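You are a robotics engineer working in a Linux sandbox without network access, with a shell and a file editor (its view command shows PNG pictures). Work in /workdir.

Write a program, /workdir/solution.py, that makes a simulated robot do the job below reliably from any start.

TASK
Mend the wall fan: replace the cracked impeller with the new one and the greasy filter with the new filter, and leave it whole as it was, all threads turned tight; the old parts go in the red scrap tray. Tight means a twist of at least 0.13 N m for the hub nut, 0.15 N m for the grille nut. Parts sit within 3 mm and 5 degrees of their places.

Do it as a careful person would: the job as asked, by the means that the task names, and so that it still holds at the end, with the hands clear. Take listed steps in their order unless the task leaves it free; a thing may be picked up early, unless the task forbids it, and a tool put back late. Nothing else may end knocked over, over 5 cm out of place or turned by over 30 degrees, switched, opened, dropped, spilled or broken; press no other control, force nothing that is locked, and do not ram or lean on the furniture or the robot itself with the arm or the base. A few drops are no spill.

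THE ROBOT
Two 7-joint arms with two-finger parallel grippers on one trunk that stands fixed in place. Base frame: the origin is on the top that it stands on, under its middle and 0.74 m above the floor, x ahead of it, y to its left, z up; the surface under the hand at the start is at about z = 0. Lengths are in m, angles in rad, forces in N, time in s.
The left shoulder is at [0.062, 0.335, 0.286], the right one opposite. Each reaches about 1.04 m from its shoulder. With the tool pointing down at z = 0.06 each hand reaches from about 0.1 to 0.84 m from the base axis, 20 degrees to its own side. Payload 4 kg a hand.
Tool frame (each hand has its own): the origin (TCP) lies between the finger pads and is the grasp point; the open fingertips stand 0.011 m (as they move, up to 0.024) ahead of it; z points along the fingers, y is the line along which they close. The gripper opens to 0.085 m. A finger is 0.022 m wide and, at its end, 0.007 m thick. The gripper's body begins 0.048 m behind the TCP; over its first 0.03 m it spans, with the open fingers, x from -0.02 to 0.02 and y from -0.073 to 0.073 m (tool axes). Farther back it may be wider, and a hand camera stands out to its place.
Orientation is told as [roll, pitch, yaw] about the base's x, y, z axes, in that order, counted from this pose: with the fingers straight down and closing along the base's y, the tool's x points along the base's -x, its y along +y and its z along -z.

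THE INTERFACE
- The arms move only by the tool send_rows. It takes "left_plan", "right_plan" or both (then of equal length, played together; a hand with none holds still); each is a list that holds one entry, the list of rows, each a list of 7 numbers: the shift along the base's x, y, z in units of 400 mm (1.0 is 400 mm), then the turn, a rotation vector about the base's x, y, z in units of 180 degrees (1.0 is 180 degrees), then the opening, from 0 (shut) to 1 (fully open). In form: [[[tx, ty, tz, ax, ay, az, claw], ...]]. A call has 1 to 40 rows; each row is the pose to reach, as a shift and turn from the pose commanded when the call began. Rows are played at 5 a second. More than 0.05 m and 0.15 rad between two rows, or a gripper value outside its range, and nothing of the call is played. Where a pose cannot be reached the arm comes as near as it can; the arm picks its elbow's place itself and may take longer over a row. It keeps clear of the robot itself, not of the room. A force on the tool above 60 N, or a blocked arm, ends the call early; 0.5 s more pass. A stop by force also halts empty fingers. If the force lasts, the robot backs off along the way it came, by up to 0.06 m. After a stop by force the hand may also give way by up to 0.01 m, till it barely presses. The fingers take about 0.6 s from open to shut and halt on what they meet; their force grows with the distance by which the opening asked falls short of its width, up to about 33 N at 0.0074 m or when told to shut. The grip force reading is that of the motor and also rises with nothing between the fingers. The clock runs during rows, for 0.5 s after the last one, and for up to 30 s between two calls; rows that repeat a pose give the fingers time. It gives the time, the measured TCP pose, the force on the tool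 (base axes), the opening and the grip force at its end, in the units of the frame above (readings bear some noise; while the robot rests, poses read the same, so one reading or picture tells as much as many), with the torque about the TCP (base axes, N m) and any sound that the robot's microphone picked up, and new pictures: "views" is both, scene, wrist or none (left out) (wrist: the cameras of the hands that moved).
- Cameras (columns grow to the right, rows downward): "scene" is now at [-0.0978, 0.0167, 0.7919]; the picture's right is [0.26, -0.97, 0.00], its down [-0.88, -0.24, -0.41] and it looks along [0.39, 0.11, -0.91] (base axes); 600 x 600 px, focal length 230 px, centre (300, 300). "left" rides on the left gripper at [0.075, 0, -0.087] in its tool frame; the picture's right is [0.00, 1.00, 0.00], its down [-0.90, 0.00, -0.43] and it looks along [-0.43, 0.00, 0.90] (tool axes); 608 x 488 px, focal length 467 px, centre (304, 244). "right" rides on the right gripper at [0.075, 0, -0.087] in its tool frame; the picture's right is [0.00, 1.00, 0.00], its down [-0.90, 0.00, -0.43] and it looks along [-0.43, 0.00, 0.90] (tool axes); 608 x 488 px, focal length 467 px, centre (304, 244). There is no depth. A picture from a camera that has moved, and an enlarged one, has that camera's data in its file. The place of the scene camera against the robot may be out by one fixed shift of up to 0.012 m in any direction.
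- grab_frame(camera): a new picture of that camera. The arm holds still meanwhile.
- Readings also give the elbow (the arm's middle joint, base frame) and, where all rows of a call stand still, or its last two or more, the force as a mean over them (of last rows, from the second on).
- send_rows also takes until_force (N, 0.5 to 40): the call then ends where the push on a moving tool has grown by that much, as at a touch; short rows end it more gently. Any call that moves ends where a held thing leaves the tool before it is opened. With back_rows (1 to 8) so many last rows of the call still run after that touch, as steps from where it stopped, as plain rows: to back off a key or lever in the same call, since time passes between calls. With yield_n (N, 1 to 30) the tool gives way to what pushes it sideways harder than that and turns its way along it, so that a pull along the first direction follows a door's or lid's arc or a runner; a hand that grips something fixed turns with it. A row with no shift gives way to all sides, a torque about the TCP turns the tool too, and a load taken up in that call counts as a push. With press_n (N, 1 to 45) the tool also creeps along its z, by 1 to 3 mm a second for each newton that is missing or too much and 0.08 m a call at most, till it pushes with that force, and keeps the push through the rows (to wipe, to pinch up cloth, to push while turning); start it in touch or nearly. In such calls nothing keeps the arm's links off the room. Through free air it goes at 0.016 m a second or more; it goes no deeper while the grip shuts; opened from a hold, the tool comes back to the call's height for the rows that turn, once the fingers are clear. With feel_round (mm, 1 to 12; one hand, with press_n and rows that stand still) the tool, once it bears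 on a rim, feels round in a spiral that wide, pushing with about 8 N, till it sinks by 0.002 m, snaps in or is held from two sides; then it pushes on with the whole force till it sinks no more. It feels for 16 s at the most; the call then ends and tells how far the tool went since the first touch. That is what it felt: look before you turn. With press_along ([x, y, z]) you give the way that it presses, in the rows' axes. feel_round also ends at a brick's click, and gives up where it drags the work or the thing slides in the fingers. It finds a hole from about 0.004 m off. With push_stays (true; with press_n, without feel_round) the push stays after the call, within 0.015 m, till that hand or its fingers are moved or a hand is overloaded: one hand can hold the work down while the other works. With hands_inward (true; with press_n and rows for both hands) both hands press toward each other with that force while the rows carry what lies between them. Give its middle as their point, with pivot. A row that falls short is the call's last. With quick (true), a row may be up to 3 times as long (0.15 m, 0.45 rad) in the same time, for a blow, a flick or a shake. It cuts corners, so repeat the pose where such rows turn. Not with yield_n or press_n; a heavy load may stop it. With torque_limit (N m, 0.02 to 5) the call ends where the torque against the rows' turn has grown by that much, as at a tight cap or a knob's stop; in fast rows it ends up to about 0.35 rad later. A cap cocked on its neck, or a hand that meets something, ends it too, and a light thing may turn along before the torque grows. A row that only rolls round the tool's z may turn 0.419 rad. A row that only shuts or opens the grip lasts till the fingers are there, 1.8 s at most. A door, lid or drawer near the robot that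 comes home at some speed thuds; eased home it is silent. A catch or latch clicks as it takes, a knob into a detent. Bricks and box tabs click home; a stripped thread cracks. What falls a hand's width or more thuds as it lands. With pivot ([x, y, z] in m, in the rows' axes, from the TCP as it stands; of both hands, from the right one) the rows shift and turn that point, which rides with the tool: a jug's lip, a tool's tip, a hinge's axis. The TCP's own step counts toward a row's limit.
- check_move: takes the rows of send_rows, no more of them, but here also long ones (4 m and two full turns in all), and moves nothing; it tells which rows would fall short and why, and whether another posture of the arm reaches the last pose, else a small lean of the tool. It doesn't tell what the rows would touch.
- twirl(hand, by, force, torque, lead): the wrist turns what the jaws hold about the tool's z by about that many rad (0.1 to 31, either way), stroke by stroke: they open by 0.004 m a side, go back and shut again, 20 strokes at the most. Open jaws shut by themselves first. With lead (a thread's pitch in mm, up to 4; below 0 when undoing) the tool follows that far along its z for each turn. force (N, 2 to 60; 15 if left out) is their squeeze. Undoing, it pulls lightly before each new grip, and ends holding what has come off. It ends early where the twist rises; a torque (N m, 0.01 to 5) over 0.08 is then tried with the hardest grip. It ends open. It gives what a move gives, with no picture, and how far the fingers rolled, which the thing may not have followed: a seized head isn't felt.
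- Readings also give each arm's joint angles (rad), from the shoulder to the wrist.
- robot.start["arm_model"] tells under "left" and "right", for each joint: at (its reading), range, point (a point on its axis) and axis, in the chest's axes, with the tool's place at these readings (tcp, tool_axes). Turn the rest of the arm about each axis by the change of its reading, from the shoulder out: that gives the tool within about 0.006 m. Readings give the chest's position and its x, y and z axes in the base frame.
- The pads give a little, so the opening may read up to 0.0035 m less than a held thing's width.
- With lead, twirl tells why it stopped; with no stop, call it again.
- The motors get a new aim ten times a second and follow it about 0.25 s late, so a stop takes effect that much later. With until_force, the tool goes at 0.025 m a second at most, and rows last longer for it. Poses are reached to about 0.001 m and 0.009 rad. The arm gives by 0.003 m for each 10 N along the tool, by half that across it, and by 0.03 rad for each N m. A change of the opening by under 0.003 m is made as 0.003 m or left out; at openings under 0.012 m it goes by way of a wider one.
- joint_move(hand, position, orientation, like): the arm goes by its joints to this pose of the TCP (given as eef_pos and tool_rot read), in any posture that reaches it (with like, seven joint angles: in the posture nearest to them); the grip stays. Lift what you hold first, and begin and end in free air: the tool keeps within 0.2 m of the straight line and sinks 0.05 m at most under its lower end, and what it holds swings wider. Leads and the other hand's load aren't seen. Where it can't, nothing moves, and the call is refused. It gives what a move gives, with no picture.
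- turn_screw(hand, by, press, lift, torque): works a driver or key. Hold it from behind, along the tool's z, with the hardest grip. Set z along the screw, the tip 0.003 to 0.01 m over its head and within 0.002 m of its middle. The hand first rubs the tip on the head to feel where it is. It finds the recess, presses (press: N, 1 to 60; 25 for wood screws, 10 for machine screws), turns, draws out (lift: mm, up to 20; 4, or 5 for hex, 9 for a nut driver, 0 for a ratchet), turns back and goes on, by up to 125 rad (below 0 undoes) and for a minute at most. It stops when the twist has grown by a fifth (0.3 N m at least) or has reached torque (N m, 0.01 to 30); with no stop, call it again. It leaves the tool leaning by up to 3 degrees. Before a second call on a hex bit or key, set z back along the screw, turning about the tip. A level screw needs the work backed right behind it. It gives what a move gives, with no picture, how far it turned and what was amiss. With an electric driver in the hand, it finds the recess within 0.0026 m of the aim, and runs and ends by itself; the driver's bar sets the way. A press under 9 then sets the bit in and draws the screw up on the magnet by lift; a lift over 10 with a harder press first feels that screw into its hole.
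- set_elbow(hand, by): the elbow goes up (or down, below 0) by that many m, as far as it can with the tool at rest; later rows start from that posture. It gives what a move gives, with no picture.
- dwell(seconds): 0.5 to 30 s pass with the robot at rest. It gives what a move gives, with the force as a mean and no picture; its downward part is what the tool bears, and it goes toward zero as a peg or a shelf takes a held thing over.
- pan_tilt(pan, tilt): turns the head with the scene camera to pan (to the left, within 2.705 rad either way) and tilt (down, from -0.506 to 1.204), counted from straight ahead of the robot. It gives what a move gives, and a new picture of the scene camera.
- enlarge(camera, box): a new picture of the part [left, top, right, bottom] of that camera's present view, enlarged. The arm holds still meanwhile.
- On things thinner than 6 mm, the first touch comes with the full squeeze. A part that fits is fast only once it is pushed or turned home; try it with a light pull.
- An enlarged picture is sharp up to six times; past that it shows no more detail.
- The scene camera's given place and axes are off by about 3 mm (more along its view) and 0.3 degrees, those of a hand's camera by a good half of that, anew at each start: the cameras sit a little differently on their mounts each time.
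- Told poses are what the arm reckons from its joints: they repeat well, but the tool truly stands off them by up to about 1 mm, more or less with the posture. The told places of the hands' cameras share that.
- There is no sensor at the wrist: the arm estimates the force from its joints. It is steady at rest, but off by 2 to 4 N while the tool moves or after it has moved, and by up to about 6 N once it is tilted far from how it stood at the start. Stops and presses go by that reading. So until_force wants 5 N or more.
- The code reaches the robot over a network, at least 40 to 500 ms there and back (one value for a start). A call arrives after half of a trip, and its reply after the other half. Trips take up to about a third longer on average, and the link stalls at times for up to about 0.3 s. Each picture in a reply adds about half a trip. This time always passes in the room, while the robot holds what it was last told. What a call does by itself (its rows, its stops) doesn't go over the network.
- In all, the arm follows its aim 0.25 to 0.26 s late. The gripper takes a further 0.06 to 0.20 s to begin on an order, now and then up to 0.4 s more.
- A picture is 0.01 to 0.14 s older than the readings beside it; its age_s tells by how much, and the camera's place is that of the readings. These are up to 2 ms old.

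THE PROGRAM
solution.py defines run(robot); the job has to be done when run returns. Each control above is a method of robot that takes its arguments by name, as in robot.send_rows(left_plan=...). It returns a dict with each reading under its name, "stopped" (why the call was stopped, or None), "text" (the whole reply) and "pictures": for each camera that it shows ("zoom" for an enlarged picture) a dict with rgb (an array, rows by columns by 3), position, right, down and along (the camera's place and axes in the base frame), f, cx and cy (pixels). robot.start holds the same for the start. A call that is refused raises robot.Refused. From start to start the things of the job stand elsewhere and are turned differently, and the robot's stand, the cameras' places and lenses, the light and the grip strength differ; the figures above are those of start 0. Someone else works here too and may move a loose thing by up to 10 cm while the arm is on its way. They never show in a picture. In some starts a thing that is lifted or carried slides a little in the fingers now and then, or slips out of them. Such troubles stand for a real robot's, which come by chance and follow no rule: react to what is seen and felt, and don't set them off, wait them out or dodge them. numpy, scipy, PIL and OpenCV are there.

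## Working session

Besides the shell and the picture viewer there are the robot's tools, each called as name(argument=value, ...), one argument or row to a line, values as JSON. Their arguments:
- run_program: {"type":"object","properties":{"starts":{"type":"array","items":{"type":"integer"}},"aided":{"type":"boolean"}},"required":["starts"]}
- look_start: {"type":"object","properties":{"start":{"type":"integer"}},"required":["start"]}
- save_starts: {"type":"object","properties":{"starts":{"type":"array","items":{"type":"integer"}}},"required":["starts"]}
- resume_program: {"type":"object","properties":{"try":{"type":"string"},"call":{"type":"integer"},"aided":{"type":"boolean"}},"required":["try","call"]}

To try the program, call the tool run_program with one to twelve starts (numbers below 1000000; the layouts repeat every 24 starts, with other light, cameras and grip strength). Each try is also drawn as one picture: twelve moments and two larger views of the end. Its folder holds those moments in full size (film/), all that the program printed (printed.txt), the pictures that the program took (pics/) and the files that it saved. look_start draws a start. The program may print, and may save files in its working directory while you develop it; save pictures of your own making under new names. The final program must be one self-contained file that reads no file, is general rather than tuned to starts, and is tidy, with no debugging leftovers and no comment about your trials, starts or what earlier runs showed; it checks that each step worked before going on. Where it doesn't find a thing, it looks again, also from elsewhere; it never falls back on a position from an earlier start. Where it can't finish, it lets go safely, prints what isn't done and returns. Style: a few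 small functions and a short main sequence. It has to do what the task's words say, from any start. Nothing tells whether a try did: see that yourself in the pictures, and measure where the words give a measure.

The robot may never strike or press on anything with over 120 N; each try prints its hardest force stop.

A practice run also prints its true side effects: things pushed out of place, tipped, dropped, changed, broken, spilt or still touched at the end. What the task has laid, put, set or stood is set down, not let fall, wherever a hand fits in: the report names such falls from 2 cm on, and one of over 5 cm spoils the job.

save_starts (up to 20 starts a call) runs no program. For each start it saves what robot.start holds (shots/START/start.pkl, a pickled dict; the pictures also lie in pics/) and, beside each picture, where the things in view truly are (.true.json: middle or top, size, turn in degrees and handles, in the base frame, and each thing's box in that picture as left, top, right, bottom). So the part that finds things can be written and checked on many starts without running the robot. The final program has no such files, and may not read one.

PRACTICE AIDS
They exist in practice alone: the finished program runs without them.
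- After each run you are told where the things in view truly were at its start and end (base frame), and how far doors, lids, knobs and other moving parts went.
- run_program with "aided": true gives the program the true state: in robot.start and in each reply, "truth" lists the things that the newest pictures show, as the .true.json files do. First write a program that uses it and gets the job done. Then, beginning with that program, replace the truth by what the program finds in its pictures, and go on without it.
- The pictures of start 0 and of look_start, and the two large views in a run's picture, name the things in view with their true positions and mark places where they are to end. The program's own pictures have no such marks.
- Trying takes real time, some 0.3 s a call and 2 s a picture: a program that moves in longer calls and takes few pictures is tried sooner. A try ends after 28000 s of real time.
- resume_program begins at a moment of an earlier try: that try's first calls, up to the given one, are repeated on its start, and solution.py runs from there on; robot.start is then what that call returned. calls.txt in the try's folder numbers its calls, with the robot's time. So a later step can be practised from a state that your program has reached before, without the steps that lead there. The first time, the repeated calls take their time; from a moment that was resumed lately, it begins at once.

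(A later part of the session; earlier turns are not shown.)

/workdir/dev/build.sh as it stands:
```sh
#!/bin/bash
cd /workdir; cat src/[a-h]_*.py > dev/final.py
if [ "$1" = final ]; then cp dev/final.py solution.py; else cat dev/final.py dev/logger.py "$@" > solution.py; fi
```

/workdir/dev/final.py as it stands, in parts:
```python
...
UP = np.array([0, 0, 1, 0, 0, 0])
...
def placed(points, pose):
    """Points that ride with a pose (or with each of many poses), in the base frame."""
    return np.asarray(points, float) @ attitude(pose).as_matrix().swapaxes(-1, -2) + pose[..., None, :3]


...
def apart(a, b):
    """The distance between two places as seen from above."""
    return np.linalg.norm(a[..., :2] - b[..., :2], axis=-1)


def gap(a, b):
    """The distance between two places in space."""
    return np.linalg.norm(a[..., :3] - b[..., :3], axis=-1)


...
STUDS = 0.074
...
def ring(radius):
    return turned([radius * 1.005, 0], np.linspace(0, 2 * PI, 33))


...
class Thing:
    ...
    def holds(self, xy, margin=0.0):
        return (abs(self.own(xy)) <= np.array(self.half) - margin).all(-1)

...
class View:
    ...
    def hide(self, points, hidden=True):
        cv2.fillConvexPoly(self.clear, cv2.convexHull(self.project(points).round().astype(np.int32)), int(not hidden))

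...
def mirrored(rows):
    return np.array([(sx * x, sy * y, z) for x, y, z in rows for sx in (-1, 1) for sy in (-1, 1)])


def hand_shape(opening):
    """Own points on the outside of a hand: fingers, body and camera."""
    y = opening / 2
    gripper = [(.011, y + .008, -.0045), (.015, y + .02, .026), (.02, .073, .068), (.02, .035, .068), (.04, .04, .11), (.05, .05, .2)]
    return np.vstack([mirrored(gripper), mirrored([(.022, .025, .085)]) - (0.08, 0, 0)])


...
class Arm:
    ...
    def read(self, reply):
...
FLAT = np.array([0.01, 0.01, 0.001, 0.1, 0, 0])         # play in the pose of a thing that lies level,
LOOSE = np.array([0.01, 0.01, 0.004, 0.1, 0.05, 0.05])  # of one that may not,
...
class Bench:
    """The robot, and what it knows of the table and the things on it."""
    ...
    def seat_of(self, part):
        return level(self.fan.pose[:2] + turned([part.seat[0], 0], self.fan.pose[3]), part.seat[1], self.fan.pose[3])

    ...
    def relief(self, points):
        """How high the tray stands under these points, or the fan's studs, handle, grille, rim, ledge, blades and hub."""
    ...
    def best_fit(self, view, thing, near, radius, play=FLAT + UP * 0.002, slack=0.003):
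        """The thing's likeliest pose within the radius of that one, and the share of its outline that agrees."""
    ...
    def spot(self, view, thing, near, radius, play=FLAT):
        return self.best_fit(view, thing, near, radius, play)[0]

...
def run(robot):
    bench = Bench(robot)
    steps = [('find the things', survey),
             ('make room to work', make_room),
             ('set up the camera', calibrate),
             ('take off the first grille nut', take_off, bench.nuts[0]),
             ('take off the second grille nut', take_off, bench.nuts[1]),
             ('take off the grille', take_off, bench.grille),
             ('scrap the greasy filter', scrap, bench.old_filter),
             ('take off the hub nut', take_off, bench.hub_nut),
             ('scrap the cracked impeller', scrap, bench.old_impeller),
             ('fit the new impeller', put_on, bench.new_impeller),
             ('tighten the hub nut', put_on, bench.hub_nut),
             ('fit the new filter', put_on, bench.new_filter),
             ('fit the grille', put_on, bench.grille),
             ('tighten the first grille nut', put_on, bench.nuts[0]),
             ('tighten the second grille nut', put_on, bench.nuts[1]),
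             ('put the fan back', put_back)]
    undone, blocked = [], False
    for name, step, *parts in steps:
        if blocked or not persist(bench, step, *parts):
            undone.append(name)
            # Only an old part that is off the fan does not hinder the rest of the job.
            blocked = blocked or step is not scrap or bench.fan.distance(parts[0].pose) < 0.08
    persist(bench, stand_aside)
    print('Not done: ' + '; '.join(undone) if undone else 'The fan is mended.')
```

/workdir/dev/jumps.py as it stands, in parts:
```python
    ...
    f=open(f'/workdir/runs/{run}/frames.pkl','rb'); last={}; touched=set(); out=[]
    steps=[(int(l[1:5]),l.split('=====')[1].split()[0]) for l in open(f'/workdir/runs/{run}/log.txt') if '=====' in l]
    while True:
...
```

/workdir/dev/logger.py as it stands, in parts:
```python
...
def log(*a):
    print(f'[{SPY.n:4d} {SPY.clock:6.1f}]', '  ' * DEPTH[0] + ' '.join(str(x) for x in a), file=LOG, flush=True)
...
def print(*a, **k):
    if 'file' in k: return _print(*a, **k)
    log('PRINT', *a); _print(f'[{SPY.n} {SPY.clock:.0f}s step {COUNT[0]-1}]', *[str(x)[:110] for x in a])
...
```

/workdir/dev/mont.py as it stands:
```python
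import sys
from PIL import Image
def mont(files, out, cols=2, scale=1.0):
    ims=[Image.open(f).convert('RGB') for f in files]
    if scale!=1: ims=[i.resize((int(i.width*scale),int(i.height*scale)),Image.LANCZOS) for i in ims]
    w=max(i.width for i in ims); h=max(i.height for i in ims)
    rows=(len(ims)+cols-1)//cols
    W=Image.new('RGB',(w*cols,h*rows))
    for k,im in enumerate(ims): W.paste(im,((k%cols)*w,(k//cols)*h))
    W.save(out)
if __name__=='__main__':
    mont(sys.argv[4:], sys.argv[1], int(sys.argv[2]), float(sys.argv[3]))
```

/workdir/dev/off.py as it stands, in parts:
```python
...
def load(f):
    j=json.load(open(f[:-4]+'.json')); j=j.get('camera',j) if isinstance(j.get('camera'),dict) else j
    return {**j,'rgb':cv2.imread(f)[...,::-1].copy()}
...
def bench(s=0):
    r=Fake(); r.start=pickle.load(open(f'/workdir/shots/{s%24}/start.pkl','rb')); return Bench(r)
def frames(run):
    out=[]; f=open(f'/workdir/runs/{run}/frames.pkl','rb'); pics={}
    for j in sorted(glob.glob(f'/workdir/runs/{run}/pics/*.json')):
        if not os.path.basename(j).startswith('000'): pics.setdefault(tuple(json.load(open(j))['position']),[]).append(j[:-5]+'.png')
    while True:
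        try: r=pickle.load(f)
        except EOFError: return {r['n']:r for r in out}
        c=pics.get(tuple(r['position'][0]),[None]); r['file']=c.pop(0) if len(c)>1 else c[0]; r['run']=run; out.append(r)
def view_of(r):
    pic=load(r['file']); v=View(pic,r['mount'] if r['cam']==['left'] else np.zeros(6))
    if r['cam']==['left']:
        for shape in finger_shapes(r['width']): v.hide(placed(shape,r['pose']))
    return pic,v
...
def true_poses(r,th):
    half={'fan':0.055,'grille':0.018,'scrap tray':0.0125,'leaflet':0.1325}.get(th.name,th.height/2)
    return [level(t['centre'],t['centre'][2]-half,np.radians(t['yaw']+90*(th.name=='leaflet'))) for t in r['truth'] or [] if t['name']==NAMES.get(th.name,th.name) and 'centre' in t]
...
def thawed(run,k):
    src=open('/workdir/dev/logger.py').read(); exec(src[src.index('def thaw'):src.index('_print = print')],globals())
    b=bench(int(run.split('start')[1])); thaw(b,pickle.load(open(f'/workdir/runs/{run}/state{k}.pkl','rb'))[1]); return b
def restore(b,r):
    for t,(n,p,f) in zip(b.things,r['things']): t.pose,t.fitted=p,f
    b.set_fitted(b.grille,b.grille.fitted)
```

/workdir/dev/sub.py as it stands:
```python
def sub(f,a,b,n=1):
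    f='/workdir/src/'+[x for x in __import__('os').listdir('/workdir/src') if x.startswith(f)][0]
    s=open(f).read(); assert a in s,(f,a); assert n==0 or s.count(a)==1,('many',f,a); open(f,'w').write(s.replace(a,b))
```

View /tmp/a.png

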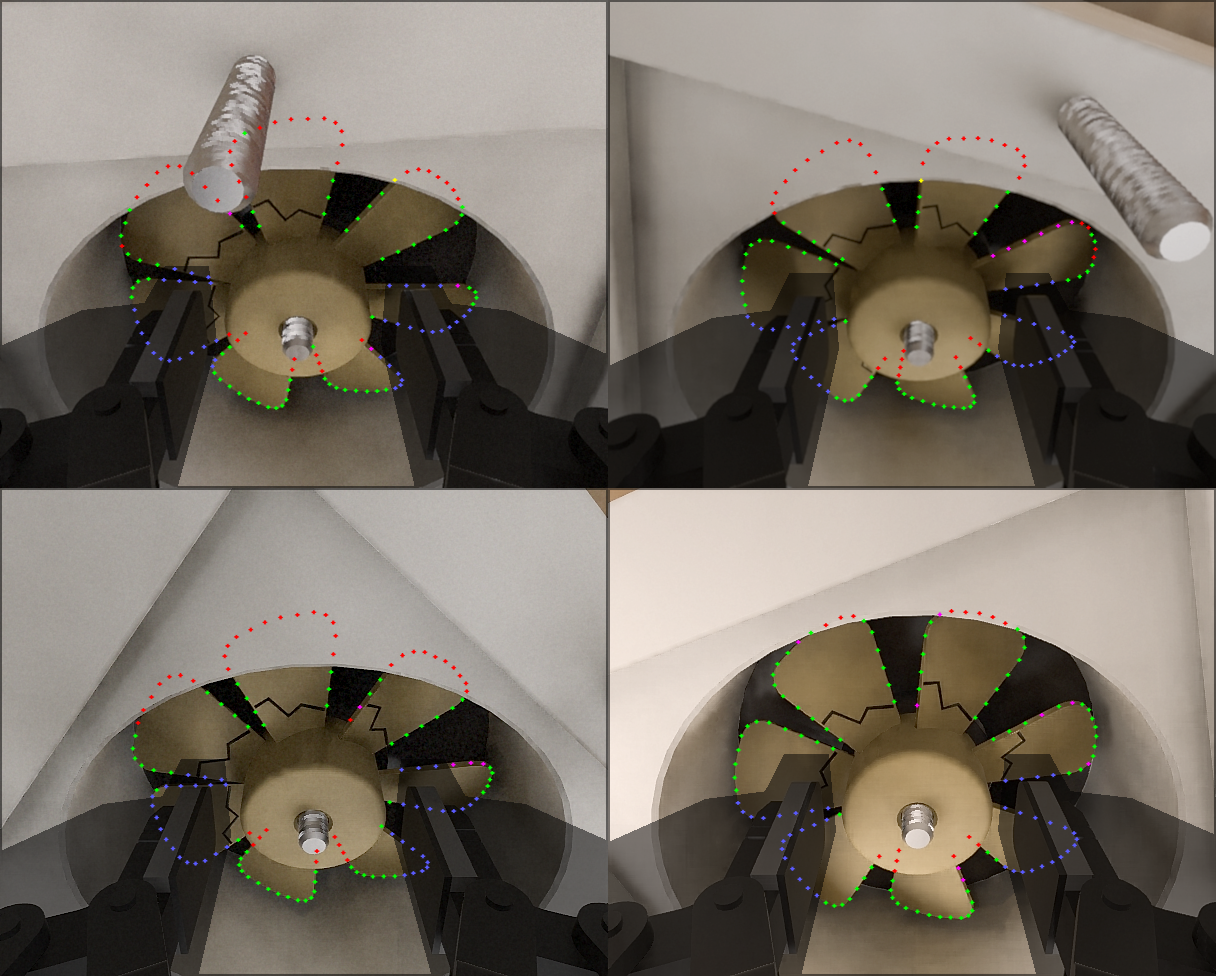

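```bash
cd /workdir; cat > /tmp/t5.py <<'E'
exec(open('/workdir/dev/off.py').read())
for s in range(72,84):
    run=f'060_start{s}'; F=frames(run); b=thawed(run,8); out=[]
    for n,r in F.items():
        if r['held'] and r['held'][0] in('cracked impeller','greasy filter','grille','new impeller','new filter') and r['cam']==['left']:
            restore(b,r)
            if b.fan.holds(r['pose']) and r['held'][1][2]<0.1:
                pts=placed(hand_shape(0.053 if 'imp' in r['held'][0] else 0.036),r['pose']); pic,v=view_of(r)
                studs=placed([(-STUDS,0,.109),(STUDS,0,.109)],b.fan.pose)
                out.append(f"{r['held'][0][:9]} lean {r['pose'][4]:.2f} room {1000*(pts[:,2]-b.relief(pts)).min():.0f} eye z {1000*v.eye[2]:.0f} stud {1000*gap(studs,v.eye).min():.0f}")
    print(s,' | '.join(out))
E
python3 /tmp/t5.py
```

```text
72 grille lean -0.00 room 62 eye z 213 stud 104 | greasy fi lean 0.00 room 42 eye z 194 stud 86 | cracked i lean -0.16 room 3 eye z 143 stud 71
73 grille lean -0.00 room 62 eye z 210 stud 102 | greasy fi lean 0.00 room 41 eye z 190 stud 82 | cracked i lean -0.16 room 3 eye z 141 stud 83
74 grille lean 0.00 room 62 eye z 214 stud 105 | greasy fi lean -0.00 room 43 eye z 193 stud 85 | cracked i lean -0.00 room 4 eye z 155 stud 86
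75 grille lean 0.00 room 62 eye z 212 stud 104 | greasy fi lean -0.00 room 42 eye z 192 stud 84 | cracked i lean -0.16 room 4 eye z 143 stud 39
76 grille lean 0.00 room 62 eye z 214 stud 105 | greasy fi lean 0.00 room 43 eye z 194 stud 86 | cracked i lean -0.16 room 4 eye z 144 stud 48
77 grille lean -0.01 room 63 eye z 209 stud 100 | greasy fi lean -0.01 room 42 eye z 188 stud 80 | cracked i lean 0.00 room 4 eye z 151 stud 111
78 grille lean -0.00 room 62 eye z 210 stud 101 | greasy fi lean 0.00 room 42 eye z 190 stud 82 | cracked i lean 0.00 room 5 eye z 153 stud 113
79 grille lean -0.00 room 63 eye z 213 stud 104 | greasy fi lean -0.01 room 43 eye z 193 stud 85 | cracked i lean 0.00 room 4 eye z 155 stud 94
80 grille lean 0.00 room 62 eye z 216 stud 107 | greasy fi lean -0.00 room 43 eye z 195 stud 87 | cracked i lean 0.00 room 3 eye z 157 stud 98
81 grille lean 0.00 room 63 eye z 213 stud 104 | greasy fi lean 0.00 room 43 eye z 193 stud 85 | cracked i lean -0.00 room 4 eye z 155 stud 97
82 grille lean -0.00 room 62 eye z 216 stud 107 | greasy fi lean -0.00 room 43 eye z 196 stud 88 | cracked i lean 0.00 room 5 eye z 159 stud 99
83 grille lean 0.00 room 62 eye z 212 stud 103 | greasy fi lean 0.01 room 42 eye z 192 stud 84 | cracked i lean -0.00 room 4 eye z 153 stud 97
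```

```bash
cd /workdir; cat dev/mock.py | head -70
```

```text
"""Kinematic mock: perception is replaced by truth, contact by ideal heights."""
import sys,pickle,json,time,os
os.makedirs('/tmp/mock',exist_ok=True); 
src=open('/workdir/dev/final.py').read(); exec(src)
def truth(s):
    T={}
    for f in ('scene','left','right'):
        for t in json.load(open(f'/workdir/shots/{s}/pics/000_{f}.true.json'))['things']:
            if 'centre' in t: T[t['name']]=t
    return T
class Refused(Exception): pass
class Mock:
    Refused=Refused
    def __init__(m,s):
        m.start=pickle.load(open(f'/workdir/shots/{s}/start.pkl','rb')); m.s=s; m.T=truth(s); m.n=0; m.t=0; m.rep=dict(m.start); m.trace=[]
        m.yaw={}
    def send_rows(m,**kw):
        side='left' if 'left_plan' in kw else 'right'; rows=np.array(kw[side+'_plan'][0]); arm=B.arm if side=='left' else B.other_arm
        assert 1<=len(rows)<=40 and (rows[:,6]>=0).all() and (rows[:,6]<=1).all(), rows
        p0=placed(TCP,arm.pose)[0]; R0=attitude(arm.pose); lp,lR,yaw=p0,R0,arm.pose[3]
        for r in rows:
            p=p0+r[:3]*0.4; R=Rotation.from_rotvec(r[3:6]*PI)*R0; d=(lR.inv()*R).as_rotvec()
            if np.linalg.norm(p-lp)>0.05 or np.linalg.norm(d)>(0.419 if np.linalg.norm(d[:2])<0.01 else 0.15): raise AssertionError(('row too long',p-lp,d))
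            e=R.as_euler('ZYX'); yaw+=wrap(e[0]-yaw); lp,lR=p,R
            pose=np.r_[p,yaw,e[1:]]; pose[:3]=placed(np.negative(TCP),pose)[0]
            if side=='left':
                sp=np.linalg.norm(arm.wrist(pose)); rel=yaw-arm.heading(pose)
                if not(0.2435<sp<0.735 and -6.0<rel<-0.3) and B.table is not None: print('  UNREACHABLE',round(sp,3),round(rel,2),np.round(pose,3))
                m.trace.append(pose)
            if 'until_force' in kw and B.held and kw['until_force']<10:
                h=carried(B.hold[0],B.hold[1],pose); floor=(B.held.seat[1]+B.held.travel if B.held.seat and B.fan.holds(h) else 0.004 if B.tray.holds(h) else 0)
                if h[2]<floor-0.0005: stop='touch'; break
            stop=None
        m.n+=1; m.t+=len(rows)*0.2+0.8
        w=rows[-1,6]*0.085
        if side=='left':
            near=[t for t in B.things if t.pinch and t.pose is not None and (t is B.held or np.linalg.norm(t.pose[:3]+[0,0,t.pinch]-pose[:3])<0.016)]
            if near: w=max(w,min(near,key=lambda t:(t is not B.held,abs(t.pose[2]+t.pinch-pose[2]))).width-0.001)
        rep={**m.rep,'stopped':stop,side+'_eef_pos':list(p),side+'_tool_rot':list(e[::-1]),side+'_width':w,'text':''}
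        q=list(rep[side+'_joint angles']); q[2]=0; q[6]=(yaw-arm.heading(pose)+PI)*(1 if side=='right' else -1); rep[side+'_joint angles']=q
        rep[side+'_elbow']=[0,0.46,0.68] if side=='left' else rep['right_elbow']
        m.rep=rep; return rep
    def joint_move(m,hand,position,orientation,like):
        m.n+=1; m.t+=2.5; q=list(m.rep['left_joint angles']); q[6]=like[6]
        m.rep={**m.rep,'stopped':None,'left_eef_pos':position,'left_tool_rot':orientation,'left_joint angles':q}; return m.rep
    def twirl(m,**kw):
        m.n+=1; m.t+=15
        return {**m.rep,"stopped":"still held" if kw["by"]<0 else "torque","fingers rolled":0.1}
    def grab_frame(m,camera):
        m.n+=1; m.t+=0.3
        p=f'/workdir/runs/017_start{m.s}/log.pkl'
        pic=pickle.load(open(p,'rb'))[0]['pics']['scene'] if camera=='scene' and os.path.exists(p) else m.start['pictures'][camera]
        return {'pictures':{camera:pic}}
NAMES={'fan':'fan housing','grille':'fan grille','scrap tray':'red scrap tray'}
def spot(b,view,thing,near,radius,play=None):
    if thing.pose is not None: return thing.pose.copy()
    t=R.T.get(NAMES.get(thing.name,thing.name))
    if t is None: print('no truth',thing.name); return None
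    return level(t['centre'],0,np.radians(t['yaw']+90*(thing.name=='leaflet')))
Bench.best_fit=lambda *a:(spot(*a[:5]),1)
Bench.look=lambda b:(setattr(R,'n',R.n+1),type('V',(),{'hide':lambda *a:None})())[1]
measure_hold=lambda *a:None
find_mount=lambda v,o,p:(np.zeros(6)+1e-9,p[0])
_init=Bench.__init__
def init(b,r):
    global B; B=b; _init(b,r)
Bench.__init__=init
_p=persist
def persist(b,step,*parts):
    n,t,c=R.n,R.t,time.time(); r=_p(b,step,*parts)
```

```bash
cd /workdir; python3 - <<'E'
import sys; sys.path.insert(0,'dev')
from sub import sub
sub('c',"""    def pixel_size(self, point):""","""    def through(self, points):
        \"\"\"This view, with only what it shows through an opening that has these points on its rim.\"\"\"
        view = copy(self)
        view.clear = np.zeros_like(self.clear)
        view.hide(points, False)
        view.clear &= self.clear
        return view

    def pixel_size(self, point):""")
sub('e',"""        return self.best_fit(view, thing, near, radius, play)[0]

    def whereabouts""","""        if thing.seat and 0.02 < near[2] < 0.035 and apart(near, self.fan.pose) < 0.01:     # deep in the duct
            view = view.through(placed(np.c_[ring(0.055), np.full(33, 0.072)], self.fan.pose))
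        return self.best_fit(view, thing, near, radius, play)[0]

    def whereabouts""")
sub('f',"""    if part.pitch and bench.fan in skip:
""","""    for nut in bench.nuts:
        fine &= gap(placed([CAMERA], hands)[:, 0], bench.seat_of(nut) + UP * 0.01) > 0.036      # the tips of the studs
    if part.pitch and bench.fan in skip:
""")
sub('d',"""UPPER_ARM = 1.34 ""","""CAMERA = (-0.08, 0, 0.085)                      # the middle of its underside
UPPER_ARM = 1.34 """)
sub('d',"""mirrored([(.022, .025, .085)]) - (0.08, 0, 0)])""","""mirrored([(.022, .025, 0)]) + CAMERA])""")
sub('d',"""placed([(0, 0, 0.1), (-0.08, 0, 0.085)], poses)""","""placed([(0, 0, 0.1), CAMERA], poses)""")
E
dev/build.sh final; cat > /tmp/t5.py <<'E'
exec(open('/workdir/dev/off.py').read())
_bf=Bench.best_fit
def bf(*a,**k):
    r=_bf(*a,**k); L.append(round(float(r[1]),2)); return r
Bench.best_fit=bf
for s in range(72,84):
    run=f'060_start{s}'; F=frames(run); b=thawed(run,8); out=[]
    ns=[(int(l[1:5]),l) for l in open(f'/workdir/runs/{run}/log.txt') if '< spot' in l and 'impeller z0.02' in l]
    for n,l in ns:
        r=F[n]; restore(b,r); p=b.old_impeller if 'cracked' in l else b.new_impeller; pic,v=view_of(r); L=[]
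        pose=b.spot(v,p,p.pose if p is b.old_impeller else b.seat_of(p),0.005 if p is b.old_impeller else 0.008,FLAT if p is b.old_impeller else LOOSE)
        t=true_poses(r,p)
        out.append(f"{p.name[:3]} {l[l.index('[',8):l.index(']',16)+1]}->{L[0]} e{1000*gap(pose,t[0]) if t else -1:.1f}")
    print(s,' | '.join(out))
E
python3 /tmp/t5.py
```

```text
72 cra [0.87]->0.95 e1.4 | cra [0.55]->0.77 e2.0 | new [0.88]->0.87 e0.6
73 cra [0.9]->0.96 e1.5 | cra [0.63]->0.78 e1.7 | new [0.88]->0.87 e0.6
74 cra [0.96]->0.99 e2.4 | cra [0.76]->0.82 e2.5 | new [0.89]->0.88 e1.6
75 cra [0.89]->0.95 e0.8 | cra [0.57]->0.75 e1.3 | new [0.88]->0.87 e2.2
76 cra [0.84]->0.93 e0.5 | cra [0.55]->0.72 e0.9 | new [0.85]->0.85 e1.6
77 cra [0.99]->0.98 e0.6 | cra [0.75]->0.82 e0.8 | new [0.89]->0.88 e1.2
78 cra [0.99]->0.98 e1.3 | cra [0.78]->0.85 e1.3 | new [0.89]->0.89 e0.5
79 cra [0.96]->0.99 e2.2 | cra [0.77]->0.86 e2.4 | new [0.89]->0.89 e2.4
80 cra [0.96]->0.97 e2.0 | cra [0.79]->0.88 e2.5 | new [0.88]->0.86 e1.6
81 cra [0.99]->0.98 e0.9 | cra [0.83]->0.9 e1.1 | new [0.88]->0.88 e1.6
82 cra [0.96]->0.98 e1.1 | cra [0.7]->0.83 e1.2 | new [0.83]->0.85 e1.2
83 cra [0.96]->0.98 e1.6 | cra [0.99]->0.99 e1.9 | cra [0.77]->0.87 e2.0 | new [0.88]->0.88 e2.4
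```

```bash
cd /workdir; sed -i "s/type('V',(),{'hide':lambda \*a:None})/type('V',(),{'hide':lambda *a:None,'through':lambda s,*a:s})/; s/^measure_hold=lambda \*a:None/measure_hold=lambda b,*a:abs(b.arm.pose[4])>0.05 and print('  lean',b.held.name,round(b.arm.pose[4],2),end='')/" dev/mock.py; (python3 dev/mock.py $(seq 0 11) > /tmp/m1.txt 2>&1 &) ; python3 dev/mock.py $(seq 12 23) > /tmp/m2.txt 2>&1; sleep 20; cat /tmp/m1.txt /tmp/m2.txt | grep -v "calls" | sed 's/  lean / /g; s/cracked impeller/ci/g; s/new impeller/ni/g; s/The fan is mended./ OK/' | cut -c1-150
```

```text
start 0  fan -0.08 fan -0.08 ci -0.16 ci -0.16 fan -0.08 fan -0.08 OK
start 1  fan -0.08 fan -0.08 ci -0.16 ci -0.16 fan -0.08 fan -0.08 OK
start 2  OK
start 3  fan -0.08 fan -0.08 ci -0.16 ci -0.16 fan -0.08 fan -0.08 OK
start 4  fan -0.08 fan -0.08 ci -0.16 ci -0.16 fan -0.08 fan -0.08 OK
start 5  ni -0.16 ni -0.16 OK
start 6  OK
start 7  ni -0.16 ni -0.16 OK
start 8  OK
start 9  OK
start 10  ni -0.24 ni -0.24 OK
start 11  ni -0.32 ni -0.32 OK
start 12  ni -0.32 ni -0.32 OK
start 13  fan -0.08 fan -0.08 fan -0.08 fan -0.08 OK
start 14  fan -0.08 fan -0.08 ni -0.24 ni -0.24 fan -0.08 fan -0.08 OK
start 15  new filter 0.24 new filter 0.24 OK
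start 16  ci -0.16 ci -0.16 OK
start 17  greasy filter -0.16 greasy filter -0.16 ci -0.08 ci -0.08 OK
start 18  OK
start 19  ni -0.16 ni -0.16 OK
start 20  ci -0.16 ci -0.16 OK
start 21  fan -0.08 fan -0.08 ci -0.08 ci -0.08 fan -0.08 fan -0.08 OK
start 22  fan -0.16 fan -0.16 greasy filter 0.32 greasy filter 0.32 ci -0.16 ci -0.16 fan -0.16 fan -0.16 OK
start 23  fan -0.16 fan -0.16 fan -0.16 fan -0.16 OK
```

```bash
cd /workdir; dev/build.sh final; cp solution.py keep/v4.py; rm -rf keep/src4; cp -r src keep/src4; python3 -m pyflakes solution.py 2>&1 | head; awk 'length>140' solution.py | wc -l; wc -l solution.py
```

```text
python3.13: No module named pyflakes
0
1437 solution.py
```

run_program(
  starts=[84,85,86,87,88,89,90,91,92,93,94,95],
)

```text
start 84: the program ran to its end; ended at 1651 s after 472 calls; force stops 0; side effects: none; picture: runs/061_start84/film.png
truly, at the start (base frame, m): fan housing middle [0.275, 0.365, 0.055], turned -119.0 degrees; new impeller middle [0.131, 0.198, 0.012], turned 79.0 degrees; new filter middle [0.167, 0.014, 0.011], turned -135.0 degrees; fan grille middle [0.275, 0.365, 0.097], turned -119.0 degrees; grille nut middle [0.311, 0.429, 0.107], turned -119.0 degrees; grille nut middle [0.239, 0.3, 0.107], turned -119.0 degrees; greasy filter middle [0.275, 0.365, 0.083], turned -119.0 degrees; red scrap tray top [0.566, 0.481, 0.004], turned -135.0 degrees; red scrap tray middle [0.566, 0.481, 0.013], turned -135.0 degrees; leaflet middle [0.598, 0.123, 0.133], turned -135.0 degrees
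truly, at the end (base frame, m): fan housing middle [0.275, 0.366, 0.055], turned -119.0 degrees; new filter middle [0.274, 0.366, 0.083], turned -119.0 degrees; fan grille middle [0.274, 0.366, 0.097], turned -119.0 degrees; grille nut middle [0.311, 0.43, 0.107], turned -11.0 degrees; grille nut middle [0.238, 0.301, 0.107], turned -5.0 degrees; cracked impeller middle [0.604, 0.533, 0.016], turned -36.0 degrees; greasy filter middle [0.52, 0.437, 0.015], turned -45.0 degrees; red scrap tray top [0.566, 0.481, 0.004], turned -135.0 degrees
The fan is mended.

start 85: the program ran to its end; ended at 1634 s after 472 calls; force stops 0; side effects: none; picture: runs/061_start85/film.png
truly, at the start (base frame, m): fan housing middle [0.252, 0.4, 0.055], turned -132.0 degrees; new impeller middle [0.193, 0.078, 0.012], turned 143.0 degrees; new filter middle [0.107, -0.097, 0.011], turned -73.0 degrees; fan grille middle [0.252, 0.4, 0.097], turned -132.0 degrees; grille nut middle [0.301, 0.455, 0.107], turned -132.0 degrees; grille nut middle [0.202, 0.344, 0.107], turned -132.0 degrees; greasy filter middle [0.252, 0.4, 0.083], turned -132.0 degrees; red scrap tray top [0.566, 0.481, 0.004], turned -135.0 degrees; leaflet middle [0.554, 0.172, 0.133], turned -138.0 degrees; red scrap tray middle [0.566, 0.481, 0.013], turned -135.0 degrees
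truly, at the end (base frame, m): fan housing middle [0.253, 0.401, 0.055], turned -131.0 degrees; new filter middle [0.252, 0.4, 0.083], turned 49.0 degrees; fan grille middle [0.252, 0.401, 0.097], turned -131.0 degrees; grille nut middle [0.302, 0.456, 0.107], turned 45.0 degrees; grille nut middle [0.204, 0.345, 0.107], turned -43.0 degrees; cracked impeller middle [0.61, 0.525, 0.016], turned -90.0 degrees; greasy filter middle [0.52, 0.435, 0.015], turned -45.0 degrees; red scrap tray top [0.566, 0.481, 0.004], turned -135.0 degrees
Trouble: there is no place for the fan
The fan is mended.

start 86: the program ran to its end; ended at 1645 s after 486 calls; force stops 0; side effects: none; picture: runs/061_start86/film.png
truly, at the start (base frame, m): fan housing middle [0.248, 0.414, 0.055], turned -117.0 degrees; new impeller middle [0.126, 0.162, 0.012], turned -26.0 degrees; new filter middle [0.155, -0.034, 0.011], turned 129.0 degrees; fan grille middle [0.248, 0.414, 0.097], turned -117.0 degrees; grille nut middle [0.281, 0.48, 0.107], turned -117.0 degrees; grille nut middle [0.214, 0.348, 0.107], turned -117.0 degrees; greasy filter middle [0.248, 0.414, 0.083], turned -117.0 degrees; red scrap tray top [0.566, 0.481, 0.004], turned -135.0 degrees; leaflet middle [0.549, 0.167, 0.133], turned -131.0 degrees; red scrap tray middle [0.566, 0.481, 0.013], turned -135.0 degrees
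truly, at the end (base frame, m): fan housing middle [0.247, 0.414, 0.055], turned -117.0 degrees; new filter middle [0.245, 0.413, 0.083], turned -117.0 degrees; fan grille middle [0.247, 0.413, 0.097], turned -117.0 degrees; grille nut middle [0.28, 0.48, 0.107], turned 4.0 degrees; grille nut middle [0.214, 0.347, 0.107], turned 18.0 degrees; cracked impeller middle [0.612, 0.525, 0.016], turned -37.0 degrees; greasy filter middle [0.519, 0.436, 0.015], turned -45.0 degrees; red scrap tray top [0.566, 0.481, 0.004], turned -135.0 degrees
The fan is mended.

start 87: the program ran to its end; ended at 1767 s after 465 calls; force stops 0; side effects: none; picture: runs/061_start87/film.png
truly, at the start (base frame, m): fan housing middle [0.301, 0.288, 0.055], turned -95.0 degrees; new impeller middle [0.162, -0.027, 0.012], turned -98.0 degrees; new filter middle [0.079, 0.143, 0.011], turned 70.0 degrees; fan grille middle [0.301, 0.288, 0.097], turned -95.0 degrees; grille nut middle [0.308, 0.362, 0.107], turned -95.0 degrees; grille nut middle [0.295, 0.214, 0.107], turned -95.0 degrees; greasy filter middle [0.301, 0.288, 0.083], turned -95.0 degrees; red scrap tray top [0.566, 0.481, 0.004], turned -135.0 degrees; red scrap tray middle [0.566, 0.481, 0.013], turned -135.0 degrees; leaflet middle [0.574, 0.13, 0.133], turned -146.0 degrees
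truly, at the end (base frame, m): fan housing middle [0.311, 0.276, 0.055], turned -95.0 degrees; new filter middle [0.312, 0.275, 0.083], turned 85.0 degrees; fan grille middle [0.31, 0.276, 0.097], turned -95.0 degrees; grille nut middle [0.317, 0.35, 0.107], turned 47.0 degrees; grille nut middle [0.305, 0.202, 0.107], turned 168.0 degrees; cracked impeller middle [0.613, 0.526, 0.016], turned -7.0 degrees; greasy filter middle [0.52, 0.435, 0.015], turned -46.0 degrees; red scrap tray top [0.566, 0.481, 0.004], turned -135.0 degrees
The fan is mended.

start 88: the program ran to its end; ended at 1756 s after 466 calls; force stops 0; side effects: none; picture: runs/061_start88/film.png
truly, at the start (base frame, m): fan housing middle [0.17, 0.152, 0.055], turned -120.0 degrees; new impeller middle [0.297, -0.072, 0.012], turned 4.0 degrees; new filter middle [0.23, -0.244, 0.011], turned 167.0 degrees; fan grille middle [0.17, 0.152, 0.097], turned -120.0 degrees; grille nut middle [0.207, 0.216, 0.107], turned -120.0 degrees; grille nut middle [0.132, 0.088, 0.107], turned -120.0 degrees; greasy filter middle [0.17, 0.152, 0.083], turned -120.0 degrees; red scrap tray top [0.26, 0.44, 0.004], turned -90.0 degrees; leaflet middle [0.484, 0.243, 0.133], turned -86.0 degrees; red scrap tray middle [0.26, 0.44, 0.013], turned -90.0 degrees
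truly, at the end (base frame, m): fan housing middle [0.166, 0.152, 0.055], turned -120.0 degrees; new filter middle [0.166, 0.152, 0.083], turned -120.0 degrees; fan grille middle [0.167, 0.152, 0.097], turned -120.0 degrees; grille nut middle [0.203, 0.216, 0.107], turned 58.0 degrees; grille nut middle [0.129, 0.088, 0.107], turned -60.0 degrees; cracked impeller middle [0.26, 0.375, 0.016], turned -39.0 degrees; greasy filter middle [0.26, 0.504, 0.015], turned 0.0 degrees; red scrap tray top [0.26, 0.44, 0.004], turned -90.0 degrees
The fan is mended.

start 89: the program ran to its end; ended at 1583 s after 458 calls; force stops 0; side effects: none; picture: runs/061_start89/film.png
truly, at the start (base frame, m): fan housing middle [0.164, 0.068, 0.055], turned -90.0 degrees; new impeller middle [0.315, -0.123, 0.012], turned 103.0 degrees; new filter middle [0.274, -0.283, 0.011], turned 6.0 degrees; fan grille middle [0.164, 0.068, 0.097], turned -90.0 degrees; grille nut middle [0.164, 0.142, 0.107], turned -90.0 degrees; grille nut middle [0.163, -0.006, 0.107], turned -90.0 degrees; greasy filter middle [0.164, 0.068, 0.083], turned -90.0 degrees; red scrap tray top [0.26, 0.34, 0.004], turned -90.0 degrees; leaflet middle [0.505, 0.05, 0.133], turned -89.0 degrees; red scrap tray middle [0.26, 0.34, 0.013], turned -90.0 degrees
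truly, at the end (base frame, m): fan housing middle [0.163, 0.067, 0.055], turned -91.0 degrees; new filter middle [0.163, 0.068, 0.083], turned -91.0 degrees; fan grille middle [0.164, 0.067, 0.097], turned -91.0 degrees; grille nut middle [0.164, 0.141, 0.107], turned 26.0 degrees; grille nut middle [0.162, -0.007, 0.107], turned 57.0 degrees; cracked impeller middle [0.261, 0.276, 0.016], turned -42.0 degrees; greasy filter middle [0.26, 0.404, 0.015], turned 0.0 degrees; red scrap tray top [0.26, 0.34, 0.004], turned -90.0 degrees
The fan is mended.

start 90: the program ran to its end; ended at 1596 s after 450 calls; force stops 0; side effects: none; picture: runs/061_start90/film.png
truly, at the start (base frame, m): fan housing middle [0.282, 0.369, 0.055], turned -151.0 degrees; new impeller middle [0.341, 0.146, 0.012], turned -137.0 degrees; new filter middle [0.131, -0.061, 0.011], turned 32.0 degrees; fan grille middle [0.282, 0.369, 0.097], turned -151.0 degrees; grille nut middle [0.347, 0.405, 0.107], turned -151.0 degrees; grille nut middle [0.218, 0.333, 0.107], turned -151.0 degrees; greasy filter middle [0.282, 0.369, 0.083], turned -151.0 degrees; red scrap tray top [0.566, 0.481, 0.004], turned -135.0 degrees; leaflet middle [0.574, 0.099, 0.133], turned -130.0 degrees
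truly, at the end (base frame, m): fan housing middle [0.284, 0.371, 0.055], turned -151.0 degrees; new filter middle [0.283, 0.37, 0.083], turned -151.0 degrees; fan grille middle [0.284, 0.37, 0.097], turned -151.0 degrees; grille nut middle [0.349, 0.407, 0.107], turned -31.0 degrees; grille nut middle [0.219, 0.335, 0.107], turned -22.0 degrees; cracked impeller middle [0.604, 0.531, 0.016], turned -79.0 degrees; greasy filter middle [0.521, 0.435, 0.015], turned -135.0 degrees; red scrap tray top [0.566, 0.481, 0.004], turned -135.0 degrees
The fan is mended.

start 91: the program ran to its end; ended at 1578 s after 455 calls; force stops 0; side effects: none; picture: runs/061_start91/film.png
truly, at the start (base frame, m): fan housing middle [0.303, 0.354, 0.055], turned -131.0 degrees; new impeller middle [0.137, 0.136, 0.012], turned 148.0 degrees; new filter middle [0.138, -0.107, 0.011], turned -105.0 degrees; fan grille middle [0.303, 0.354, 0.097], turned -131.0 degrees; grille nut middle [0.352, 0.41, 0.107], turned -131.0 degrees; grille nut middle [0.254, 0.298, 0.107], turned -131.0 degrees; greasy filter middle [0.303, 0.354, 0.083], turned -131.0 degrees; red scrap tray top [0.566, 0.481, 0.004], turned -135.0 degrees; leaflet middle [0.479, 0.093, 0.133], turned -137.0 degrees; red scrap tray middle [0.566, 0.481, 0.013], turned -135.0 degrees
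truly, at the end (base frame, m): fan housing middle [0.302, 0.355, 0.055], turned -131.0 degrees; new filter middle [0.302, 0.356, 0.083], turned 49.0 degrees; fan grille middle [0.301, 0.355, 0.097], turned -131.0 degrees; grille nut middle [0.35, 0.411, 0.107], turned -15.0 degrees; grille nut middle [0.254, 0.299, 0.107], turned -12.0 degrees; cracked impeller middle [0.604, 0.532, 0.016], turned -54.0 degrees; greasy filter middle [0.521, 0.435, 0.015], turned -135.0 degrees; red scrap tray top [0.566, 0.481, 0.004], turned -135.0 degrees
The fan is mended.

start 92: the program ran to its end; ended at 2043 s after 656 calls; force stops 0; side effects: none; picture: runs/061_start92/film.png
truly, at the start (base frame, m): fan housing middle [0.167, 0.147, 0.055], turned -59.0 degrees; new impeller middle [0.052, -0.127, 0.012], turned 66.0 degrees; new filter middle [0.346, -0.229, 0.011], turned 38.0 degrees; fan grille middle [0.167, 0.147, 0.097], turned -59.0 degrees; grille nut middle [0.128, 0.211, 0.107], turned -59.0 degrees; grille nut middle [0.206, 0.084, 0.107], turned -59.0 degrees; greasy filter middle [0.167, 0.147, 0.083], turned -59.0 degrees; red scrap tray top [0.26, 0.44, 0.004], turned -90.0 degrees; leaflet middle [0.525, 0.171, 0.133], turned -88.0 degrees; red scrap tray middle [0.26, 0.44, 0.013], turned -90.0 degrees
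truly, at the end (base frame, m): fan housing middle [0.208, 0.05, 0.055], turned -58.0 degrees; new filter middle [0.208, 0.051, 0.083], turned 122.0 degrees; fan grille middle [0.208, 0.05, 0.097], turned -58.0 degrees; grille nut middle [0.513, -0.172, 0.014], turned -163.0 degrees; grille nut middle [0.321, 0.214, 0.008], turned 3.0 degrees; cracked impeller middle [0.26, 0.377, 0.016], turned 21.0 degrees; greasy filter middle [0.258, 0.505, 0.015], turned 90.0 degrees; red scrap tray top [0.26, 0.44, 0.004], turned -90.0 degrees
Trouble: there is nothing between the fingers
Trouble: there is nothing between the fingers
Trouble: there is nothing between the fingers
Trouble: the grille nut is nowhere to be seen
Trouble: the grille nut is nowhere to be seen
Trouble: the grille nut is nowhere to be seen
Trouble: the grille nut is nowhere to be seen
Trouble: the grille nut is nowhere to be seen
Not done: tighten the first grille nut; tighten the second grille nut; put the fan back

start 93: the program ran to its end; ended at 1699 s after 458 calls; force stops 0; side effects: none; picture: runs/061_start93/film.png
truly, at the start (base frame, m): fan housing middle [0.15, 0.174, 0.055], turned -88.0 degrees; new impeller middle [0.264, -0.013, 0.012], turned -7.0 degrees; new filter middle [0.203, -0.236, 0.011], turned -66.0 degrees; fan grille middle [0.15, 0.174, 0.097], turned -88.0 degrees; grille nut middle [0.147, 0.248, 0.107], turned -88.0 degrees; grille nut middle [0.152, 0.1, 0.107], turned -88.0 degrees; greasy filter middle [0.15, 0.174, 0.083], turned -88.0 degrees; red scrap tray top [0.26, 0.49, 0.004], turned -90.0 degrees; leaflet middle [0.521, 0.159, 0.133], turned -95.0 degrees; red scrap tray middle [0.26, 0.49, 0.013], turned -90.0 degrees
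truly, at the end (base frame, m): fan housing middle [0.15, 0.173, 0.055], turned -88.0 degrees; new filter middle [0.15, 0.172, 0.083], turned -88.0 degrees; fan grille middle [0.15, 0.172, 0.097], turned -88.0 degrees; grille nut middle [0.147, 0.246, 0.107], turned 42.0 degrees; grille nut middle [0.153, 0.099, 0.107], turned 33.0 degrees; cracked impeller middle [0.269, 0.424, 0.016], turned -137.0 degrees; greasy filter middle [0.26, 0.553, 0.015], turned 0.0 degrees; red scrap tray top [0.26, 0.49, 0.004], turned -90.0 degrees
The fan is mended.

start 94: the program ran to its end; ended at 1676 s after 477 calls; force stops 0; side effects: none; picture: runs/061_start94/film.png
truly, at the start (base frame, m): fan housing middle [0.065, 0.166, 0.055], turned -84.0 degrees; new impeller middle [0.184, -0.033, 0.012], turned -148.0 degrees; new filter middle [0.191, -0.226, 0.011], turned -171.0 degrees; fan grille middle [0.065, 0.166, 0.097], turned -84.0 degrees; grille nut middle [0.058, 0.24, 0.107], turned -84.0 degrees; grille nut middle [0.072, 0.093, 0.107], turned -84.0 degrees; greasy filter middle [0.065, 0.166, 0.083], turned -84.0 degrees; red scrap tray top [0.26, 0.34, 0.004], turned -90.0 degrees; leaflet middle [0.511, -0.001, 0.133], turned -98.0 degrees; red scrap tray middle [0.26, 0.34, 0.013], turned -90.0 degrees
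truly, at the end (base frame, m): fan housing middle [0.065, 0.164, 0.055], turned -84.0 degrees; new filter middle [0.065, 0.164, 0.083], turned -84.0 degrees; fan grille middle [0.065, 0.163, 0.097], turned -84.0 degrees; grille nut middle [0.058, 0.237, 0.107], turned 58.0 degrees; grille nut middle [0.073, 0.09, 0.107], turned 38.0 degrees; cracked impeller middle [0.258, 0.404, 0.016], turned 161.0 degrees; greasy filter middle [0.259, 0.276, 0.015], turned -180.0 degrees; red scrap tray top [0.26, 0.34, 0.004], turned -90.0 degrees
The fan is mended.

start 95: the program ran to its end; ended at 1788 s after 460 calls; force stops 0; side effects: none; picture: runs/061_start95/film.png
truly, at the start (base frame, m): fan housing middle [0.238, 0.263, 0.055], turned -104.0 degrees; new impeller middle [0.185, 0.039, 0.012], turned 85.0 degrees; new filter middle [0.12, -0.122, 0.011], turned 178.0 degrees; fan grille middle [0.238, 0.263, 0.097], turned -104.0 degrees; grille nut middle [0.257, 0.334, 0.107], turned -104.0 degrees; grille nut middle [0.22, 0.191, 0.107], turned -104.0 degrees; greasy filter middle [0.238, 0.263, 0.083], turned -104.0 degrees; red scrap tray top [0.26, 0.54, 0.004], turned -90.0 degrees; leaflet middle [0.536, 0.178, 0.133], turned -84.0 degrees; red scrap tray middle [0.26, 0.54, 0.013], turned -90.0 degrees
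truly, at the end (base frame, m): fan housing middle [0.237, 0.263, 0.055], turned -105.0 degrees; new filter middle [0.237, 0.264, 0.083], turned -104.0 degrees; fan grille middle [0.236, 0.263, 0.097], turned -105.0 degrees; grille nut middle [0.256, 0.335, 0.107], turned 26.0 degrees; grille nut middle [0.218, 0.191, 0.107], turned 17.0 degrees; cracked impeller middle [0.261, 0.604, 0.016], turned -1.0 degrees; greasy filter middle [0.259, 0.476, 0.015], turned 0.0 degrees; red scrap tray top [0.26, 0.54, 0.004], turned -90.0 degrees
The fan is mended.
```

```bash
cd /workdir; python3 - <<'E'
import json,glob,os
import numpy as np
for j in sorted(glob.glob('runs/061_start92/pics/*.json'))[-95:]:
    d=json.load(open(j)); print(os.path.basename(j)[:3],np.round(d['position'],2).tolist(),end='; ')
E
wc -l runs/061_start92/calls.txt
```

```text
401 [0.29, -0.18, 0.22]; 405 [0.29, -0.18, 0.11]; 407 [0.29, -0.18, 0.11]; 416 [0.24, 0.12, 0.25]; 446 [0.27, 0.1, 0.22]; 449 [0.25, -0.03, 0.31]; 451 [0.29, -0.27, 0.21]; 455 [0.29, -0.28, 0.12]; 458 [0.29, -0.28, 0.12]; 461 [0.25, -0.01, 0.26]; 466 [0.25, -0.01, 0.28]; 468 [0.25, -0.03, 0.31]; 473 [0.56, 0.54, 0.22]; 477 [0.56, 0.54, 0.13]; 479 [0.56, 0.54, 0.13]; 485 [0.25, -0.01, 0.27]; 490 [0.25, -0.01, 0.3]; 492 [0.19, -0.28, 0.2]; 497 [0.18, -0.28, 0.11]; 499 [0.18, -0.28, 0.12]; 505 [0.27, -0.14, 0.31]; 507 [0.28, -0.11, 0.37]; 512 [0.1, -0.13, 0.37]; 514 [0.16, -0.26, 0.37]; 517 [0.31, 0.02, 0.37]; 519 [0.46, -0.17, 0.37]; 521 [0.42, 0.18, 0.37]; 523 [0.58, 0.12, 0.38]; 526 [0.46, 0.37, 0.37]; 529 [0.39, 0.56, 0.37]; 531 [0.58, 0.39, 0.37]; 534 [0.24, 0.69, 0.37]; 536 [0.05, 0.73, 0.37]; 538 [0.59, 0.7, 0.37]; 540 [0.35, 0.91, 0.37]; 548 [0.19, -0.17, 0.25]; 550 [0.28, -0.11, 0.37]; 555 [0.1, -0.13, 0.37]; 558 [0.16, -0.26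, 0.37]; 561 [0.31, 0.03, 0.37]; 563 [0.46, -0.17, 0.37]; 565 [0.42, 0.18, 0.37]; 567 [0.58, 0.12, 0.38]; 570 [0.46, 0.37, 0.37]; 572 [0.39, 0.56, 0.37]; 574 [0.58, 0.39, 0.37]; 577 [0.24, 0.69, 0.37]; 579 [0.05, 0.73, 0.37]; 581 [0.59, 0.7, 0.37]; 583 [0.36, 0.91, 0.37]; 592 [0.18, -0.17, 0.25]; 594 [0.28, -0.11, 0.37]; 599 [0.1, -0.13, 0.37]; 601 [0.16, -0.26, 0.37]; 604 [0.31, 0.02, 0.37]; 606 [0.46, -0.17, 0.37]; 608 [0.43, 0.18, 0.37]; 610 [0.58, 0.11, 0.38]; 613 [0.45, 0.37, 0.37]; 615 [0.39, 0.56, 0.37]; 618 [0.58, 0.39, 0.37]; 621 [0.24, 0.69, 0.37]; 623 [0.05, 0.73, 0.37]; 625 [0.59, 0.7, 0.37]; 627 [0.35, 0.91, 0.37]; 635 [0.19, -0.17, 0.25]; 637 [0.28, -0.11, 0.37]; 642 [0.1, -0.13, 0.37]; 644 [0.16, -0.26, 0.37]; 647 [0.31, 0.03, 0.37]; 649 [0.46, -0.17, 0.37]; 652 [0.42, 0.18, 0.37]; 654 [0.58, 0.11, 0.38]; 657 [0.45, 0.37, 0.37]; 659 [0.39, 0.56, 0.37]; 661 [0.58, 0.39, 0.37]; 664 [0.24, 0.69, 0.37]; 666 [0.05, 0.73, 0.37]; 668 [0.6, 0.7, 0.37]; 670 [0.35, 0.91, 0.37]; 678 [0.19, -0.17, 0.25]; 680 [0.28, -0.11, 0.37]; 685 [0.1, -0.13, 0.37]; 688 [0.16, -0.26, 0.37]; 691 [0.31, 0.02, 0.37]; 693 [0.46, -0.17, 0.37]; 695 [0.42, 0.18, 0.37]; 697 [0.58, 0.11, 0.38]; 700 [0.45, 0.38, 0.37]; 702 [0.39, 0.56, 0.37]; 704 [0.58, 0.39, 0.37]; 707 [0.24, 0.69, 0.37]; 709 [0.05, 0.73, 0.37]; 711 [0.59, 0.7, 0.37]; 713 [0.35, 0.91, 0.37]; 655 runs/061_start92/calls.txt
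```

View /workdir/runs/061_start92/film.png

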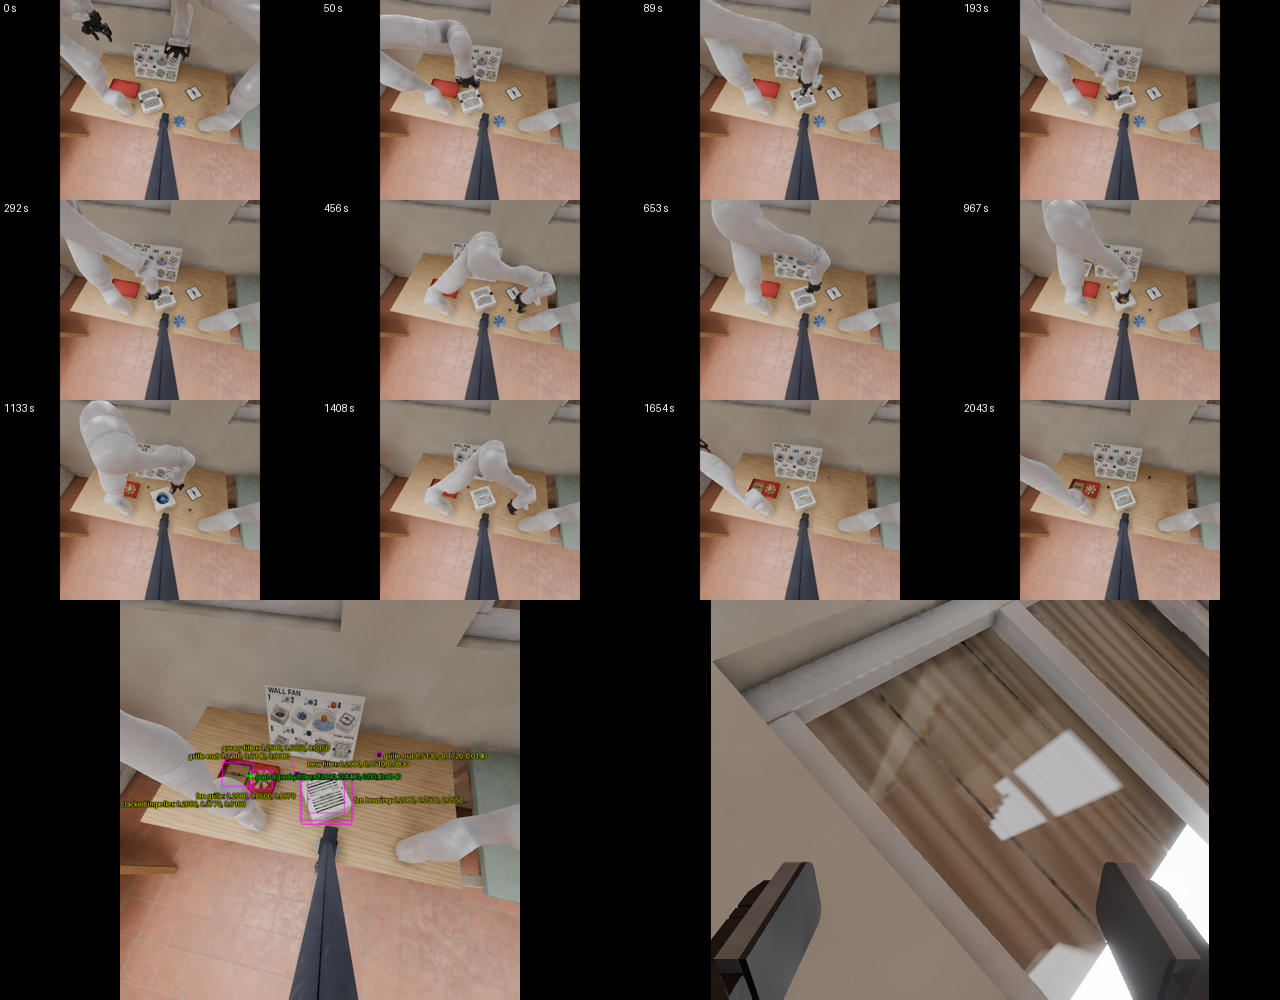

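```bash
cd /workdir/runs/061_start92/pics; python3 /workdir/dev/mont.py /tmp/a.png 3 0.7 505_left.png 507_left.png 514_left.png 517_left.png 519_left.png 523_left.png
```

```text
(no output)
```

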